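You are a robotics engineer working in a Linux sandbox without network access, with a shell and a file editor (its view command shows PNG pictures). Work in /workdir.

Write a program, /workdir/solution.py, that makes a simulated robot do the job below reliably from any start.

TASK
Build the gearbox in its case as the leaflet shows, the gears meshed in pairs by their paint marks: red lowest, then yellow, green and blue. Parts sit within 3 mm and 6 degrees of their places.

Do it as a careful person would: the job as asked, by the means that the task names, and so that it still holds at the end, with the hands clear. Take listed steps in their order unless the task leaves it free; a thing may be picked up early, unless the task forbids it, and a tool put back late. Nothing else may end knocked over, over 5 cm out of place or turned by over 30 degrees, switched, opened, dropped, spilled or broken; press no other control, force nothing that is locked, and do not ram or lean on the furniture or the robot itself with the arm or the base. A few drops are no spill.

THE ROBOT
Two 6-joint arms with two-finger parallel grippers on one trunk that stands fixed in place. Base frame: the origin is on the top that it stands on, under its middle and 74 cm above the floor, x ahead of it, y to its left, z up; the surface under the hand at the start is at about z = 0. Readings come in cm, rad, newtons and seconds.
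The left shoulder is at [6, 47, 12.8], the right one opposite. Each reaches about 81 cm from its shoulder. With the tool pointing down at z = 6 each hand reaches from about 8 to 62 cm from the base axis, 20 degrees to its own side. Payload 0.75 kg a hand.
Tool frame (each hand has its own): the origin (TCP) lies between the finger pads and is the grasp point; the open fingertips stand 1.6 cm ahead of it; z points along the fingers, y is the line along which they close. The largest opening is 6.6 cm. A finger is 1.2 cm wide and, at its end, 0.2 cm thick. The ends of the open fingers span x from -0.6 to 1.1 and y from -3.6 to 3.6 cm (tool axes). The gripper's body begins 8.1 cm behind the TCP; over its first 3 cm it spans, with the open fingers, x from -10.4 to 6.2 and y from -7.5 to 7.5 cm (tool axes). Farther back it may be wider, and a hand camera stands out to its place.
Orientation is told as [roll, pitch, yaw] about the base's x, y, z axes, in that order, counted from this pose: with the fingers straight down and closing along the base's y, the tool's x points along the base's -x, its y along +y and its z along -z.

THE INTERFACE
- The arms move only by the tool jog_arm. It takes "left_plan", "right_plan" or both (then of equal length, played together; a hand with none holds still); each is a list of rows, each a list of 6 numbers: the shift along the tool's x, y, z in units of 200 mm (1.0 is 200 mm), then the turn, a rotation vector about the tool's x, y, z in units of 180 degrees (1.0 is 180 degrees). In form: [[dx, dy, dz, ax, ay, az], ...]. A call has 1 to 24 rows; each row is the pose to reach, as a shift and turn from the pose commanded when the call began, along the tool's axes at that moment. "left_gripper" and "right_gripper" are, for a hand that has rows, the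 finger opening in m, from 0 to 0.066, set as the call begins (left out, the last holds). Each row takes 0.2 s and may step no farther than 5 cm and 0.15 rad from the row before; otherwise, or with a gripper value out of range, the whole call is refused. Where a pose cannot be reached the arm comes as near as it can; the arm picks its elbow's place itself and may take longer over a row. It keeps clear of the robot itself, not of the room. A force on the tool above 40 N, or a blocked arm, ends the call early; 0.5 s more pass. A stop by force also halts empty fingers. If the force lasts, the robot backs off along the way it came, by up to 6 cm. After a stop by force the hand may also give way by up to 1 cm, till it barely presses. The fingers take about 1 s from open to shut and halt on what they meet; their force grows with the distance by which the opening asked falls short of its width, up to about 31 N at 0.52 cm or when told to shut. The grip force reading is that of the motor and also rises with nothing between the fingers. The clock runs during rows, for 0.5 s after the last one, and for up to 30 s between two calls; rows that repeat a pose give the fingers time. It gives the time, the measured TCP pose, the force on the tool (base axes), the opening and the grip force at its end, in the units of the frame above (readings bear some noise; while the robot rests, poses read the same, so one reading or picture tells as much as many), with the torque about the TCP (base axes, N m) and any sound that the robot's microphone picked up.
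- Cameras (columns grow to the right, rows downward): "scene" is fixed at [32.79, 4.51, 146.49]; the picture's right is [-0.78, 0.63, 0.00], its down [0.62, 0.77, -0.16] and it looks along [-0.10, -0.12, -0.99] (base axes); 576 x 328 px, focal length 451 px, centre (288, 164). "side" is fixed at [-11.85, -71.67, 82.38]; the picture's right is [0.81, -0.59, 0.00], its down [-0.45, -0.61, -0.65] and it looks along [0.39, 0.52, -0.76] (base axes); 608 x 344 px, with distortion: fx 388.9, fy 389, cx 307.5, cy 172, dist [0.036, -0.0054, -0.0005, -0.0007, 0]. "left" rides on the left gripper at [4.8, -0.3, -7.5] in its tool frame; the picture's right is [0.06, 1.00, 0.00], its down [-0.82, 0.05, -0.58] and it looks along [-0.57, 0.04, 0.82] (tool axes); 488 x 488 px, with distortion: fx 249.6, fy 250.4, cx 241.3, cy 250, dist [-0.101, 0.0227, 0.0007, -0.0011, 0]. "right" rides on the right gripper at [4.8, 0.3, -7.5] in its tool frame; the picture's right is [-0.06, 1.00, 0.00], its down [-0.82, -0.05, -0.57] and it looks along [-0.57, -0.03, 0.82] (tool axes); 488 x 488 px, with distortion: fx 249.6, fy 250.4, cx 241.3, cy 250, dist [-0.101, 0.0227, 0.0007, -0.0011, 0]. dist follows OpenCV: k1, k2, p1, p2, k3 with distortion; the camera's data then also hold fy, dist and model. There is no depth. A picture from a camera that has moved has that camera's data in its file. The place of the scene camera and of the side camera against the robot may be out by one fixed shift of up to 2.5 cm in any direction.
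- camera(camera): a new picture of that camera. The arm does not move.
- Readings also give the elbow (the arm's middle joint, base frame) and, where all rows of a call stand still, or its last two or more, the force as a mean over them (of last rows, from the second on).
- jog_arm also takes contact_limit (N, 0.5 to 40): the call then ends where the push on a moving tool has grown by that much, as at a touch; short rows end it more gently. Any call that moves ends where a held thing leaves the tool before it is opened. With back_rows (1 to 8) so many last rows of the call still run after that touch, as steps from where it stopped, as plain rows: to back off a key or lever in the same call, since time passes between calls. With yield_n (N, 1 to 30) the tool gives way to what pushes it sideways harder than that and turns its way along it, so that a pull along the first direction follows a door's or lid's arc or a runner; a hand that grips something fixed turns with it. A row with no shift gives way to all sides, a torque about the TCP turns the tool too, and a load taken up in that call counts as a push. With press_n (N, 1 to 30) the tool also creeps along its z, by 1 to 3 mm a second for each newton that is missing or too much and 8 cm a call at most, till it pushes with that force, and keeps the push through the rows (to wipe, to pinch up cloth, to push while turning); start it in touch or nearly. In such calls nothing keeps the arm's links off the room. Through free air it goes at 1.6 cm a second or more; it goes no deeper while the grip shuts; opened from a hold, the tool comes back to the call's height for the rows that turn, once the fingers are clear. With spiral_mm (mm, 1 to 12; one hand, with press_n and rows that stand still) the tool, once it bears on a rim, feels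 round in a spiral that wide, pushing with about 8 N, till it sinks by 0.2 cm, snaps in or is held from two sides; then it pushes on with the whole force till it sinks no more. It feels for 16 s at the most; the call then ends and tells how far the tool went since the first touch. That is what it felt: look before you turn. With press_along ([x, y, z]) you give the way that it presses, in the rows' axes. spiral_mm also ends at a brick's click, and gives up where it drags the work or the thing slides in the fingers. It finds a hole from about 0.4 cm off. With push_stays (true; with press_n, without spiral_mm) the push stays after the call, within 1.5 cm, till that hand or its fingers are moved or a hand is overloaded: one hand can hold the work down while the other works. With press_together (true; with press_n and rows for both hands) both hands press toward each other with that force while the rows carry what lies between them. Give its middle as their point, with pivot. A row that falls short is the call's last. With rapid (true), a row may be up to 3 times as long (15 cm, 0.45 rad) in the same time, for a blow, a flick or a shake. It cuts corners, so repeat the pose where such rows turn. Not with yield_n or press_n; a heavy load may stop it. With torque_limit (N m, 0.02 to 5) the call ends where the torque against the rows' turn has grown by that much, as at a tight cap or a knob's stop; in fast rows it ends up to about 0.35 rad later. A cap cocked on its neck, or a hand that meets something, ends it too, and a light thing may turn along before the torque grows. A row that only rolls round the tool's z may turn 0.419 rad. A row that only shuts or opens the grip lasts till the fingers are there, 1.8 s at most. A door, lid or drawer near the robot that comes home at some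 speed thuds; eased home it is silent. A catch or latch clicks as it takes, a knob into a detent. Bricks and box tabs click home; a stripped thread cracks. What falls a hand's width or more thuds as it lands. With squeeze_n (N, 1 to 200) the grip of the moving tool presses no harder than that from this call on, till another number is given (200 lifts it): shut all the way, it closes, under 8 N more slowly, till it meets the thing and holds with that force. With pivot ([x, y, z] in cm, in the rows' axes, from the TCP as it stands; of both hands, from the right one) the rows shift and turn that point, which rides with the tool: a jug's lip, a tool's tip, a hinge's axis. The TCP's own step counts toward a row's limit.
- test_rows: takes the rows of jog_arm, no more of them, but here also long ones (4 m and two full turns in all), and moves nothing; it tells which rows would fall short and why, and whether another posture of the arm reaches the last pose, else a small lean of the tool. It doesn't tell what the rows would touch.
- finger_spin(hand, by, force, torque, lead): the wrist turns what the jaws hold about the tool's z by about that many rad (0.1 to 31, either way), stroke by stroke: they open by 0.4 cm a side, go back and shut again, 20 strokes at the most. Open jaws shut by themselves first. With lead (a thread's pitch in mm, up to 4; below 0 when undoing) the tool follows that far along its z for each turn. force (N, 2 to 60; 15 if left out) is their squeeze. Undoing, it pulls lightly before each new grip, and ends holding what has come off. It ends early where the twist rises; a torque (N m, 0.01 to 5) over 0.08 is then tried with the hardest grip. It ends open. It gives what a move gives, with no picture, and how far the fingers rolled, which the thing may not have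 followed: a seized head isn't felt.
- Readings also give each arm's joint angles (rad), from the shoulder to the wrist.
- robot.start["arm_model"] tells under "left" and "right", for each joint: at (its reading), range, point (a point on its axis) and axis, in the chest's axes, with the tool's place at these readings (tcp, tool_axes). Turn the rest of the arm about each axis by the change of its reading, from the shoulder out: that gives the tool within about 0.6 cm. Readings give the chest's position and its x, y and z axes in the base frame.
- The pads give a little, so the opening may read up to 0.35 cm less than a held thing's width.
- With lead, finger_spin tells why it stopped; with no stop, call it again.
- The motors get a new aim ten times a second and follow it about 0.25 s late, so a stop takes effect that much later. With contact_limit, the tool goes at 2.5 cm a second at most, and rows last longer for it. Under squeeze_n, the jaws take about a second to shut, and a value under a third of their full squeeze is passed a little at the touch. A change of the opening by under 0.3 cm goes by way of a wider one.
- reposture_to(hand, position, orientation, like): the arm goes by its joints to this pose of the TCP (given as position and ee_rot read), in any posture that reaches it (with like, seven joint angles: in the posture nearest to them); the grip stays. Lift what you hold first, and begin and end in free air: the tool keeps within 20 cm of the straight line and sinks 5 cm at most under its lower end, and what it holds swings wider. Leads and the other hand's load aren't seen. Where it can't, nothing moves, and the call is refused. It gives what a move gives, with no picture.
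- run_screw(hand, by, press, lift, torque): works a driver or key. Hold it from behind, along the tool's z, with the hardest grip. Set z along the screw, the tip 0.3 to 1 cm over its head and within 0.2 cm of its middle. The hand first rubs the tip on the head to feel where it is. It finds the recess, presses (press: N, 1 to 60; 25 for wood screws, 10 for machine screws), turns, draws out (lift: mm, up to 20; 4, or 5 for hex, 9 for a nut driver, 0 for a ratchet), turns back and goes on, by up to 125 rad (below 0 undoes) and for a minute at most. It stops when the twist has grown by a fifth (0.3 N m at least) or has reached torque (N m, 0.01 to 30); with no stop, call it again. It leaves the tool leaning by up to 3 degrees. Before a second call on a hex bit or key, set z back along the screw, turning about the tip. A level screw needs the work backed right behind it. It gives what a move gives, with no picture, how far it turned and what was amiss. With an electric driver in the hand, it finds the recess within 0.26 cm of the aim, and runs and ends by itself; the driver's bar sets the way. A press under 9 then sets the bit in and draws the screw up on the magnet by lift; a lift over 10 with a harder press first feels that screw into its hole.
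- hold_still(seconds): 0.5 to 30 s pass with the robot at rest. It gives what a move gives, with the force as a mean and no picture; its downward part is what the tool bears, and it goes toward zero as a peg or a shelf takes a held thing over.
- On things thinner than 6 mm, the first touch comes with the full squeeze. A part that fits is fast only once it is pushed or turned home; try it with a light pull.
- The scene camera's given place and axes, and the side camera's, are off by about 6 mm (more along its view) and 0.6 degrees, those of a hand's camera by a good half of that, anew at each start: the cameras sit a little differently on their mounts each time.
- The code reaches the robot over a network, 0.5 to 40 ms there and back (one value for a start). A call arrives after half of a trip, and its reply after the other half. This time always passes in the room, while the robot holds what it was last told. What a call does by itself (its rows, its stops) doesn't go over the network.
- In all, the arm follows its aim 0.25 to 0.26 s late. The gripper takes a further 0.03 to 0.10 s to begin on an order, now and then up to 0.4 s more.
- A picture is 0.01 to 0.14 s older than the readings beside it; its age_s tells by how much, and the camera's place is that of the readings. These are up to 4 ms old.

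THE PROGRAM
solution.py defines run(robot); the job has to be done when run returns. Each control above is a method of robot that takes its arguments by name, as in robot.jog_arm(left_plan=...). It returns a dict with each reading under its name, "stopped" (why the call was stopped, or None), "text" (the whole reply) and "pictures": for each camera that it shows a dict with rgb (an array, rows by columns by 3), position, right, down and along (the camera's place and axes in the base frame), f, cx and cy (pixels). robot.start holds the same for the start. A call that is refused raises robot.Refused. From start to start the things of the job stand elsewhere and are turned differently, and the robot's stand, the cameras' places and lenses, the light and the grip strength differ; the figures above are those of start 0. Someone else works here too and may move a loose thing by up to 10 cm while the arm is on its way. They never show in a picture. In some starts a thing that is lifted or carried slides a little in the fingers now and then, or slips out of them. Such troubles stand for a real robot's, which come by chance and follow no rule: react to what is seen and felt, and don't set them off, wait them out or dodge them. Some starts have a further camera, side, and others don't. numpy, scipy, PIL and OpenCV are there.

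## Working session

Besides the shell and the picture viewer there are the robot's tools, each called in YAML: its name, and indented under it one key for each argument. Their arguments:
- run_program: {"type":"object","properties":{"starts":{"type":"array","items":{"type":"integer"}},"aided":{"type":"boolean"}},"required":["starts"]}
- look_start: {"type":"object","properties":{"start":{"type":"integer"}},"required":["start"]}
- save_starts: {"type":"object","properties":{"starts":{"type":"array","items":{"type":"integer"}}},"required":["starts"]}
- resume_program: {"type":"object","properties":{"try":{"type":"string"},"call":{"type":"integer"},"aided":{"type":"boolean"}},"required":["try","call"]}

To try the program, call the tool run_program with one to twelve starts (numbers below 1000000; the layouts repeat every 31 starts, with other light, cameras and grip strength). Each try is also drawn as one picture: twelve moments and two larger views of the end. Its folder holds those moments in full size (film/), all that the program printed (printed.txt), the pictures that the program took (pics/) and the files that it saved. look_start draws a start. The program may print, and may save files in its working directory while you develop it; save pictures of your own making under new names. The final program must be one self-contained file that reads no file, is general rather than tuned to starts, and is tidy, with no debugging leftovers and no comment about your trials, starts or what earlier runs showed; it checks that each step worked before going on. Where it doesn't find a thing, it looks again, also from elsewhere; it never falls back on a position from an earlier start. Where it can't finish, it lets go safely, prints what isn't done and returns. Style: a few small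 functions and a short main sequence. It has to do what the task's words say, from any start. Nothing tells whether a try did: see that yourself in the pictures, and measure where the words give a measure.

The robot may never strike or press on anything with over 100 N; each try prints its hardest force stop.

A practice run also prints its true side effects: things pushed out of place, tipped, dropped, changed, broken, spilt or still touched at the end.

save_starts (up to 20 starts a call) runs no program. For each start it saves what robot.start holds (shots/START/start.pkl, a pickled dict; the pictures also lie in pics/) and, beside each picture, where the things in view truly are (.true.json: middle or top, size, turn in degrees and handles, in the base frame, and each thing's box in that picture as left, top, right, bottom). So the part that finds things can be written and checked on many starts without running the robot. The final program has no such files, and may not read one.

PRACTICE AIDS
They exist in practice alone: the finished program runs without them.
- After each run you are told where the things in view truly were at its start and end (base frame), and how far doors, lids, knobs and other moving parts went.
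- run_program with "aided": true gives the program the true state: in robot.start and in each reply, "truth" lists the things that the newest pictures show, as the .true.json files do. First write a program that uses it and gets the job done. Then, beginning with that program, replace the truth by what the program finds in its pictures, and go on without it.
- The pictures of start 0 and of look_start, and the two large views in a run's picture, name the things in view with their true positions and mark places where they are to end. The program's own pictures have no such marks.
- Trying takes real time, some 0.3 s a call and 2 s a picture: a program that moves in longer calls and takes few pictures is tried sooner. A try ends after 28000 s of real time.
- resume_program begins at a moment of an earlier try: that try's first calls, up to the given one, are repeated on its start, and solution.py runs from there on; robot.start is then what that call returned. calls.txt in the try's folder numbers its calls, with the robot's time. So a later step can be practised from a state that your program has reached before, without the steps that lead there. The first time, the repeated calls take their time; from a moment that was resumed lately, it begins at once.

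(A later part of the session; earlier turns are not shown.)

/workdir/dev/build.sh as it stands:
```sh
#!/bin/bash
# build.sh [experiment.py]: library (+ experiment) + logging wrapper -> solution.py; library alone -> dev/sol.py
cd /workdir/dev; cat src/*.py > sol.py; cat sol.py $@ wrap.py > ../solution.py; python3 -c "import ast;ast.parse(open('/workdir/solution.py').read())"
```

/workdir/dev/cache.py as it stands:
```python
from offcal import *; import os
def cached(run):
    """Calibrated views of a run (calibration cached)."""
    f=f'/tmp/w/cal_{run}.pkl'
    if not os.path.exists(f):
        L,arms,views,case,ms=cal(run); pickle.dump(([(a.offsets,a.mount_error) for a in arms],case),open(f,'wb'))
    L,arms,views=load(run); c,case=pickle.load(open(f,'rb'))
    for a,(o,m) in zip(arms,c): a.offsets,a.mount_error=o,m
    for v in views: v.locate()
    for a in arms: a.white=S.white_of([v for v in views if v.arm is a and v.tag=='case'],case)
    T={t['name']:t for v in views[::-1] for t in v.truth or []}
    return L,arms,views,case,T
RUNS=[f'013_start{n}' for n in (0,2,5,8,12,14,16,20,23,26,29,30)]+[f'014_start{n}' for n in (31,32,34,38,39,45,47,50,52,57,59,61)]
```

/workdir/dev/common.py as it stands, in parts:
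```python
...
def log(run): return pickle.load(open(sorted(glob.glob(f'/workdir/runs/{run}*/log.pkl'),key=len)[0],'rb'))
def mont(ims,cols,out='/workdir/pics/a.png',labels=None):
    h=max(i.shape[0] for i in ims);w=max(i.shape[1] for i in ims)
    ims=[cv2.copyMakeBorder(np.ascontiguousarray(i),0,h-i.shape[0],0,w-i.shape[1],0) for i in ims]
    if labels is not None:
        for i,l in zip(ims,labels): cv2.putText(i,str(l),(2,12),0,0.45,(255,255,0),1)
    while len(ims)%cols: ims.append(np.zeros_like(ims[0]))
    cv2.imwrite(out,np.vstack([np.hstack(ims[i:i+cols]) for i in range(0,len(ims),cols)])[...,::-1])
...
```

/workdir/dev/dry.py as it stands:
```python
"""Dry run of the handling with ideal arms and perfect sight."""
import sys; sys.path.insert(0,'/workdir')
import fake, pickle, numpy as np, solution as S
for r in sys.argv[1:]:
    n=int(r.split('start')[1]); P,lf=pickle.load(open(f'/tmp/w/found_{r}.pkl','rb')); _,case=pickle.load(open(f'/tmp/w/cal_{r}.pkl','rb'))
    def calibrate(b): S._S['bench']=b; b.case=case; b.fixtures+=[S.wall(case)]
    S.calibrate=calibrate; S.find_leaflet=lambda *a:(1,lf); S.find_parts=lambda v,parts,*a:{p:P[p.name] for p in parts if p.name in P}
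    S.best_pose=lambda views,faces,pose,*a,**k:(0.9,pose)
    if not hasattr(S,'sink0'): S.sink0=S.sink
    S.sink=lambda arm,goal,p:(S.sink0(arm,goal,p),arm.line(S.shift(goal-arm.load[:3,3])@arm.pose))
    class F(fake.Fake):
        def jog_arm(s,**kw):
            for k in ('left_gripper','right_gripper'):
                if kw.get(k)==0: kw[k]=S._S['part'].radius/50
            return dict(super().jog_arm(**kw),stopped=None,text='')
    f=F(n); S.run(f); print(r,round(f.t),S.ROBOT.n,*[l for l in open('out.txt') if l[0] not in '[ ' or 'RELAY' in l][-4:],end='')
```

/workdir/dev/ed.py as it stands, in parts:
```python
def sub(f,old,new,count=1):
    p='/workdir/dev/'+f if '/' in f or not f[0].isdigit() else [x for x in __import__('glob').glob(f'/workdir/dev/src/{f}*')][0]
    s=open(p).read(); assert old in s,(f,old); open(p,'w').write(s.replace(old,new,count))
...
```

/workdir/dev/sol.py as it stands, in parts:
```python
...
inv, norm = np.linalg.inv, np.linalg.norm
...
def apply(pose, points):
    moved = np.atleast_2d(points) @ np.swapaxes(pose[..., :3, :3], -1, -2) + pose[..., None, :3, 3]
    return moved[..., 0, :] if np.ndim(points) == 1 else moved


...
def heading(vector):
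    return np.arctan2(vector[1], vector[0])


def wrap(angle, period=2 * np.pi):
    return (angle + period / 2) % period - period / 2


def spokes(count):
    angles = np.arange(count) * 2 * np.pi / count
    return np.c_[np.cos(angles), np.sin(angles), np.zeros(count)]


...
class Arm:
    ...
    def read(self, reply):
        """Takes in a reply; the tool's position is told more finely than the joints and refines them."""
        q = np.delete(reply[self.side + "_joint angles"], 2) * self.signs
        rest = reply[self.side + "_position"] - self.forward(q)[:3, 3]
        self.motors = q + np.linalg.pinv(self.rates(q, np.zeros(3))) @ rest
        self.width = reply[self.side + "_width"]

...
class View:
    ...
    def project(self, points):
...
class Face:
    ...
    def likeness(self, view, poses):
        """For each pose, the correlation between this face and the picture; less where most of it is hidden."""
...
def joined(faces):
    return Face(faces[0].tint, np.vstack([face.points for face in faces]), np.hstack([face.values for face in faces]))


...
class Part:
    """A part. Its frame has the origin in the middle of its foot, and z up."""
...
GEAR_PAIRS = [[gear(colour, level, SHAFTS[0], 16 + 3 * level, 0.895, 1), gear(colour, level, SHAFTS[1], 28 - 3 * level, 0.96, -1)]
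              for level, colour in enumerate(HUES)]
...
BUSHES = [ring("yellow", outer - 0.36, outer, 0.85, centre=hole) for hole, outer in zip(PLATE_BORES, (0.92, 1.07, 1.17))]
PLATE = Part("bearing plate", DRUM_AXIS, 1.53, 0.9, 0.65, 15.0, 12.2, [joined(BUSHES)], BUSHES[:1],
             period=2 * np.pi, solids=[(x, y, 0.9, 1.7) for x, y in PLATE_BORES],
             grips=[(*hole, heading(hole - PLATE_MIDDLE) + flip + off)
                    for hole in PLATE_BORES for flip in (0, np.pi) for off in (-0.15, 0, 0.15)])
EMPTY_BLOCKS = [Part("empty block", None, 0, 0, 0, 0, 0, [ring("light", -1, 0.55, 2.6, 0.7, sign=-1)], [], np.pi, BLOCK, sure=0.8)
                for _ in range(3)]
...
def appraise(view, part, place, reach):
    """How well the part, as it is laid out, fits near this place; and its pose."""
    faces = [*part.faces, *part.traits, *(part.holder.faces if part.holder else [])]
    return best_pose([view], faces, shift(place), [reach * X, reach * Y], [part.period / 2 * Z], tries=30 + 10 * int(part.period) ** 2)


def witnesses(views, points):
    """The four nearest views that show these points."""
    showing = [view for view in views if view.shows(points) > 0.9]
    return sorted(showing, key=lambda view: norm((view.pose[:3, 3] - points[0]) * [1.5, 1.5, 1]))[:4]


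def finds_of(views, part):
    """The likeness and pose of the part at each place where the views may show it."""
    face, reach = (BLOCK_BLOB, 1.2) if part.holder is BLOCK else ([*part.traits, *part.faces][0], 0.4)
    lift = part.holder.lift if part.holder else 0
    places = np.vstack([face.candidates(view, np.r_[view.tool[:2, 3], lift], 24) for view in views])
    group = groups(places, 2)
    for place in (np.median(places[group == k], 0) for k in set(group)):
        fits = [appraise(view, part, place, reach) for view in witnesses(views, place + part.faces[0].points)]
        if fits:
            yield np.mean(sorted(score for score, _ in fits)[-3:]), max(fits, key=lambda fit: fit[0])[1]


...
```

```bash
cd /workdir/dev; cat evalfind.py surveys.py ed.py; ls /workdir /workdir/runs 2>/dev/null | head -80; df -h /workdir /tmp | cat
```

```text
from cache import *; import time
exec(open('sol.py').read().replace("    return {parts[pair[0]]","    find_parts.debug=merits,found\n    return {parts[pair[0]]"))
ab=lambda n:''.join(w[0] for w in n.replace('marked ','').split())
for r in (sys.argv[2:] or RUNS)[int(sys.argv[1])::2]:
    L,arms,views,case,T=cached(r); t=time.time(); sv=[v for v in views if v.tag=='survey'][:28]; parts=PARTS+EMPTY_BLOCKS
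    F=find_parts(sv,parts); P={p:f[1] for p,f in F.items()}; sc,po=find_parts.debug; a,b=linear_sum_assignment(-sc); tot=sc[a,b].sum(); out=''
    for i,j in zip(a,b):
        part=parts[i]; s2=sc.copy(); s2[i,j]=0; margin=tot-s2[linear_sum_assignment(-s2)].sum()
        if part in EMPTY_BLOCKS: continue
        if part not in P: out+=f' {ab(part.name)} MISSING'; continue
        c=apply(P[part],[-2.9,-0.85,0]) if part is PLATE else P[part][:3,3]
        e=norm(c[:2]-T[part.name]['centre'][:2]) if part.name in T else 0
        y=np.degrees(wrap(heading(P[part][:,0])-np.radians(T[part.name]['yaw']+90*(part is PLATE)),part.period)) if part in WASHERS+[PLATE] else 0
        if e>1.8 or margin<0.1 or sc[i,j]<0.17 or abs(y)>10: out+=f' [{ab(part.name)} s{F[part][0]:.2f} m{margin:.2f} e{e:.1f} y{y:.0f}]'
    lf=find_leaflet(sv,case); l=inv(case)@lf
    pickle.dump(({p.name:q for p,q in P.items()},lf),open(f'/tmp/w/found_{r}.pkl','wb'))
    print(r,round(time.time()-t),'empty',sum(p in P for p in EMPTY_BLOCKS),'leaf',l[:2,3].round(1),round(heading(l[:,0]),2),out,flush=True)
"""surveys(run) -> list of (views, state, truth) for each look-around of a run made with spy.py"""
from views import *
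def surveys(run):
    L=log(run); out=[]; cur=[]
    for i,l in enumerate(L):
        if l['call']=='camera' and l.get('tag')=='survey':
            cur.append(view_at(run,i))
            if len(cur)==28: out.append(cur); cur=[]
    return out
def sub(f,old,new,count=1):
    p='/workdir/dev/'+f if '/' in f or not f[0].isdigit() else [x for x in __import__('glob').glob(f'/workdir/dev/src/{f}*')][0]
    s=open(p).read(); assert old in s,(f,old); open(p,'w').write(s.replace(old,new,count))
def span(f,a,b,new):
    p='/workdir/dev/'+f if '/' in f or not f[0].isdigit() else [x for x in __import__('glob').glob(f'/workdir/dev/src/{f}*')][0]
    s=open(p).read(); i=s.index(a); j=s.index(b,i) if b else len(s); open(p,'w').write(s[:i]+new+s[j:])
/workdir:
dev
pics
runs
shots
solution.py
start0

/workdir/runs:
003_start5
004_start0
005_start21
006_start5
007_start21
007_start24
007_start28
007_start3
008_start21
009_start21
010_start21
011_start21
012_start21
013_start0
013_start12
013_start14
013_start16
013_start2
013_start20
013_start23
013_start26
013_start29
013_start30
013_start5
013_start8
014_start31
014_start32
014_start34
014_start38
014_start39
014_start45
014_start47
014_start50
014_start52
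014_start57
014_start59
014_start61
015_start31
015_start32
015_start34
015_start38
015_start39
015_start45
016_start31
016_start32
016_start39
017_start32
017_start38
017_start39
017_start45
017_start47
017_start50
018_start32
018_start34
018_start38
018_start39
018_start45
018_start47
018_start50
018_start61
019_start31
019_start32
019_start33
019_start34
019_start35
019_start37
019_start38
019_start39
019_start45
019_start47
019_start50
Filesystem      Size  Used Avail Use% Mounted on
/dev/vda        252G   12G   70G  15% /
/dev/vda        252G   12G   70G  15% /
```

```bash
cd /workdir/dev; cat > x6.py <<'E'
from cache import *; import time
exec(open('sol.py').read())
for r in RUNS[int(sys.argv[1])::2]:
    L,arms,views,case,T=cached(r); sv=[v for v in views if v.tag=='survey'][:28]; out=r
    t=T[PLATE.name]
    for name,faces,traits in (('joined',[joined(BUSHES)],BUSHES[:1]),('all',[joined(BUSHES)],BUSHES),('sep',BUSHES,[])):
        PLATE.faces,PLATE.traits=faces,traits
        F=sorted(finds_of(sv,PLATE),key=lambda f:-f[0]); good=bad=0
        for s,P in F:
            e=norm(apply(P,[-2.9,-0.85,0])[:2]-t['centre'][:2]); y=np.degrees(wrap(heading(P[:,0])-np.radians(t['yaw']+90)))
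            if e<1.8 and abs(y)<10: good=max(good,s)
            else: bad=max(bad,s)
        out+=f'  {name} {good:.2f}/{bad:.2f}'
    print(out,np.round(t['centre'][:2]),flush=True)
E
python3 x6.py 0 > /tmp/w/o0 & python3 x6.py 1; wait; cat /tmp/w/o0
```

```text
013_start2  joined 0.63/0.39  all 0.61/0.29  sep 0.62/0.32 [ 15. -30.]
013_start8  joined 0.85/0.46  all 0.84/0.35  sep 0.84/0.36 [ 59. -26.]
013_start14  joined 0.59/0.60  all 0.63/0.33  sep 0.83/0.33 [ 53. -45.]
013_start20  joined 0.78/0.58  all 0.81/0.33  sep 0.81/0.32 [ 57. -41.]
013_start26  joined 0.64/0.17  all 0.64/0.14  sep 0.91/0.24 [ 24. -47.]
013_start30  joined 0.58/0.50  all 0.61/0.28  sep 0.82/0.30 [ 54. -36.]
014_start32  joined 0.67/0.57  all 0.68/0.32  sep 0.74/0.30 [ 46. -47.]
014_start38  joined 0.79/0.51  all 0.76/0.35  sep 0.88/0.35 [ 35. -47.]
014_start45  joined 0.64/0.45  all 0.61/0.35  sep 0.86/0.35 [ 53. -45.]
014_start50  joined 0.76/0.49  all 0.74/0.33  sep 0.74/0.30 [16. -9.]
014_start57  joined 0.62/0.21  all 0.62/0.14  sep 0.89/0.24 [ 24. -47.]
014_start61  joined 0.84/0.55  all 0.84/0.34  sep 0.85/0.31 [ 54. -36.]
013_start0  joined 0.79/0.49  all 0.76/0.34  sep 0.76/0.35 [ 46. -38.]
013_start5  joined 0.80/0.50  all 0.81/0.34  sep 0.76/0.34 [ 48. -33.]
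013_start12  joined 0.50/0.46  all 0.53/0.27  sep 0.74/0.32 [ 11. -21.]
013_start16  joined 0.68/0.47  all 0.63/0.30  sep 0.63/0.31 [ 59. -34.]
013_start23  joined 0.72/0.50  all 0.69/0.33  sep 0.77/0.34 [ 57. -35.]
013_start29  joined 0.78/0.46  all 0.81/0.30  sep 0.81/0.30 [ 58. -49.]
014_start31  joined 0.79/0.48  all 0.76/0.33  sep 0.76/0.34 [ 46. -38.]
014_start34  joined 0.44/0.33  all 0.38/0.19  sep 0.37/0.19 [ 69. -23.]
014_start39  joined 0.84/0.48  all 0.82/0.35  sep 0.82/0.36 [ 59. -26.]
014_start47  joined 0.53/0.48  all 0.47/0.32  sep 0.70/0.33 [ 59. -34.]
014_start52  joined 0.85/0.45  all 0.86/0.34  sep 0.86/0.34 [ 42. -35.]
014_start59  joined 0.65/0.47  all 0.70/0.28  sep 0.77/0.30 [ 55. -51.]
```

```bash
cd /workdir/dev; python3 - <<'E'
from ed import *
sub('50','[joined(BUSHES)], BUSHES[:1],','[joined(BUSHES)], BUSHES,')
sub('50','''        fits = [appraise(view, part, place, reach) for view in witnesses(views, place + part.faces[0].points)]''',
'''        top = place + part.height * Z + part.radius * spokes(12)
        fits = [appraise(view, part, place, reach) for view in witnesses(views, top)]''')
sub('50','Part("empty block", None, 0, 0, 0, 0, 0,','Part("empty block", None, 1.2, 2.6, 0, 0, 0,')
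sub('dry.py',"S.find_leaflet=lambda *a:(1,lf); S.find_parts=lambda v,parts,*a:{p:P[p.name] for p in parts if p.name in P}","S.find_leaflet=lambda *a:lf; S.find_parts=lambda v,parts,*a:{p:(0.9,P[p.name]) for p in parts if p.name in P}")
E
./build.sh spy.py; cd /tmp/w; PYTHONPATH=$PYTHONPATH:/workdir/dev python3 /workdir/dev/dry.py 013_start8 & cd /workdir/dev; python3 evalfind.py 0 013_start14 x 014_start34 x 014_start47; wait
```

```text
013_start8 853 576 The gearbox is built.
013_start14 41 empty 1 leaf [18.3 -2.8] -0.01  [is s0.65 m0.17 e0.5 y0]
014_start34 43 empty 1 leaf [19.6 13.7] 0.01  [bp s0.38 m0.08 e0.9 y-1]
014_start47 36 empty 1 leaf [18.6  1.7] -0.01  [rig s0.68 m0.04 e0.4 y0] [rog s0.52 m0.04 e0.6 y0]
```

```bash
cd /workdir/dev; cat > x6.py <<'E'
from cache import *; import time
exec(open('sol.py').read())
np.set_printoptions(precision=2,suppress=True,linewidth=200)
r='014_start47'
L,arms,views,case,T=cached(r); sv=[v for v in views if v.tag=='survey'][:28]
ims=[]
for true in GEAR_PAIRS[0]:
    place=np.r_[T[true.name]['centre'][:2],0]; print(true.name,place)
    for part in GEAR_PAIRS[0]:
        for v in witnesses(sv,place+part.height*Z+part.radius*spokes(12)):
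            s,P=appraise(v,part,place,0.8)
            print('  as',part.name,sv.index(v),round(s,2),np.array([f.likeness(v,P[None])[0] for f in [*part.faces,*part.traits]]),P[:2,3]-place[:2])
            if part is true:
                c=v.project(place[None]+1.4*Z)[0].astype(int); im=np.pad(np.nan_to_num(v.rgb),((50,50),(50,50),(0,0)))[c[1]+10:c[1]+90,c[0]+10:c[0]+90]; ims.append(cv2.resize(im,None,fx=3,fy=3,interpolation=cv2.INTER_CUBIC))
cv2.imwrite('/workdir/pics/a.png',np.vstack([np.hstack(ims[:4]),np.hstack(ims[4:8])])[...,::-1])
E
python3 x6.py
```

```text
red marked input gear [31.5 12.9  0. ]
  as red marked input gear 5 0.69 [0.82 0.83 0.47 0.19] [ 0.35 -0.22]
  as red marked input gear 6 0.66 [0.82 0.84 0.27 0.19] [ 0.47 -0.31]
  as red marked input gear 27 0.61 [0.74 0.76 0.3  0.15] [ 0.12 -0.38]
  as red marked input gear 4 0.65 [0.79 0.82 0.36 0.14] [ 0.36 -0.1 ]
  as red marked output gear 5 0.52 [ 0.67  0.75 -0.01  0.11] [ 0.38 -0.22]
  as red marked output gear 6 0.5 [0.63 0.74 0.02 0.09] [ 0.47 -0.32]
  as red marked output gear 27 0.43 [0.51 0.65 0.02 0.11] [ 0.14 -0.39]
  as red marked output gear 4 0.51 [0.64 0.74 0.   0.11] [ 0.39 -0.12]
red marked output gear [ 15.9 -20.1   0. ]
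  as red marked input gear 18 0.65 [ 0.93  0.86  0.06 -0.04] [ 0.3  -0.54]
  as red marked input gear 16 0.62 [0.84 0.83 0.01 0.17] [ 0.31 -0.57]
  as red marked input gear 17 0.64 [0.88 0.84 0.04 0.14] [ 0.29 -0.57]
  as red marked input gear 15 0.67 [0.89 0.87 0.04 0.33] [ 0.24 -0.37]
  as red marked output gear 16 0.58 [0.69 0.74 0.38 0.03] [ 0.3  -0.57]
  as red marked output gear 17 0.62 [0.78 0.79 0.13 0.33] [ 0.29 -0.57]
  as red marked output gear 13 0.55 [0.69 0.69 0.06 0.47] [ 0.3  -0.45]
  as red marked output gear 4 0.36 [ 0.38  0.5  -0.02  0.41] [ 0.44 -0.38][ WARN:0@1.530] global loadsave.cpp:1063 imwrite_ Unsupported depth image for selected encoder is fallbacked to CV_8U.
```

View /workdir/pics/a.png

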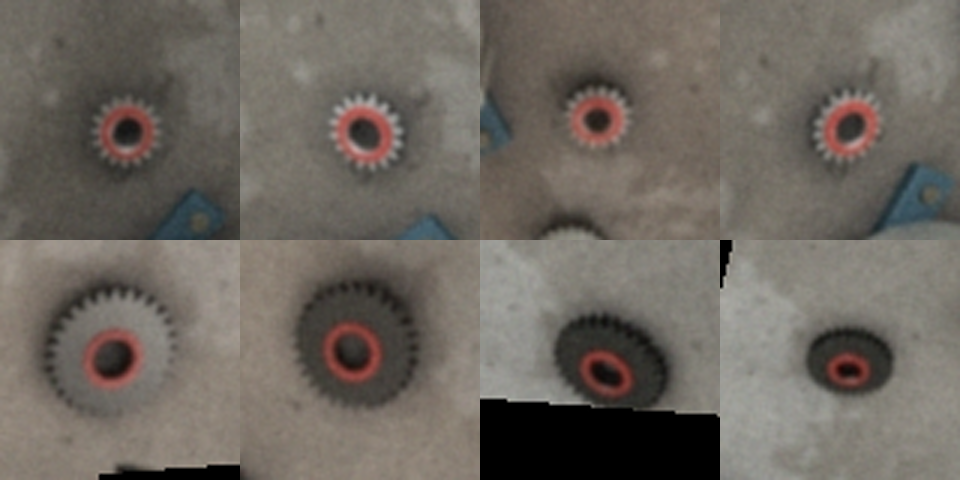

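```bash
cd /workdir/dev; python3 - <<'E'
from ed import *
sub('50','''        top = place + part.height * Z + part.radius * spokes(12)
        fits = [appraise(view, part, place, reach) for view in witnesses(views, top)]''',
'''        fits = [appraise(view, part, place, reach) for view in witnesses(views, place + part.height * Z + 1.5 * spokes(12))]''')
sub('50','Part("empty block", None, 1.2, 2.6, 0, 0, 0,','Part("empty block", None, 0, 2.6, 0, 0, 0,')
E
./build.sh spy.py; python3 evalfind.py 0 > /tmp/w/o0 & python3 evalfind.py 1; wait; cat /tmp/w/o0
```

```text
013_start2 44 empty 1 leaf [19.5 -5. ] 0.01 
013_start8 42 empty 1 leaf [16.   2.7] 0.06 
013_start14 44 empty 1 leaf [18.3 -2.9] -0.01  [is s0.65 m0.17 e0.5 y0]
013_start20 39 empty 1 leaf [17.3 -0.6] -0.11 
013_start26 37 empty 1 leaf [ 16.1 -11.2] 0.19  [is s0.59 m0.11 e1.0 y0]
013_start30 53 empty 1 leaf [18.7 -0.3] 0.01 
014_start32 37 empty 1 leaf [17.9  3.8] -0.06 
014_start38 44 empty 1 leaf [19.   0.5] -0.01  [sd s0.54 m0.14 e0.1 y0]
014_start45 46 empty 1 leaf [18.3 -3.8] 0.02 
014_start50 44 empty 1 leaf [18.9 -0.5] -0.0 
014_start57 37 empty 1 leaf [ 16.1 -10.6] 0.17  [is s0.61 m0.12 e0.7 y0]
014_start61 48 empty 1 leaf [18.8 -0.3] -0.01 
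013_start0 52 empty 1 leaf [16.8  6.5] 0.07 
013_start5 42 empty 1 leaf [17.7  3.3] -0.09  sd MISSING
013_start12 47 empty 1 leaf [17.6 11.2] -0.02  [is s0.64 m0.16 e0.8 y0]
013_start16 39 empty 1 leaf [18.8  1.8] -0.01 
013_start23 44 empty 1 leaf [18.4  0.3] -0.04 
013_start29 42 empty 1 leaf [19.4 -1.6] 0.02  [is s0.63 m0.15 e0.7 y0]
014_start31 42 empty 1 leaf [17.   6.6] 0.06 
014_start34 38 empty 1 leaf [19.6 13.6] 0.01  [bp s0.38 m0.08 e0.8 y-1]
014_start39 37 empty 1 leaf [16.1  2.7] 0.07 
014_start47 34 empty 1 leaf [18.7  1.7] -0.01 
014_start52 42 empty 1 leaf [18.6 -4.3] -0.02 
014_start59 48 empty 1 leaf [19.2  0.4] 0.01 
```

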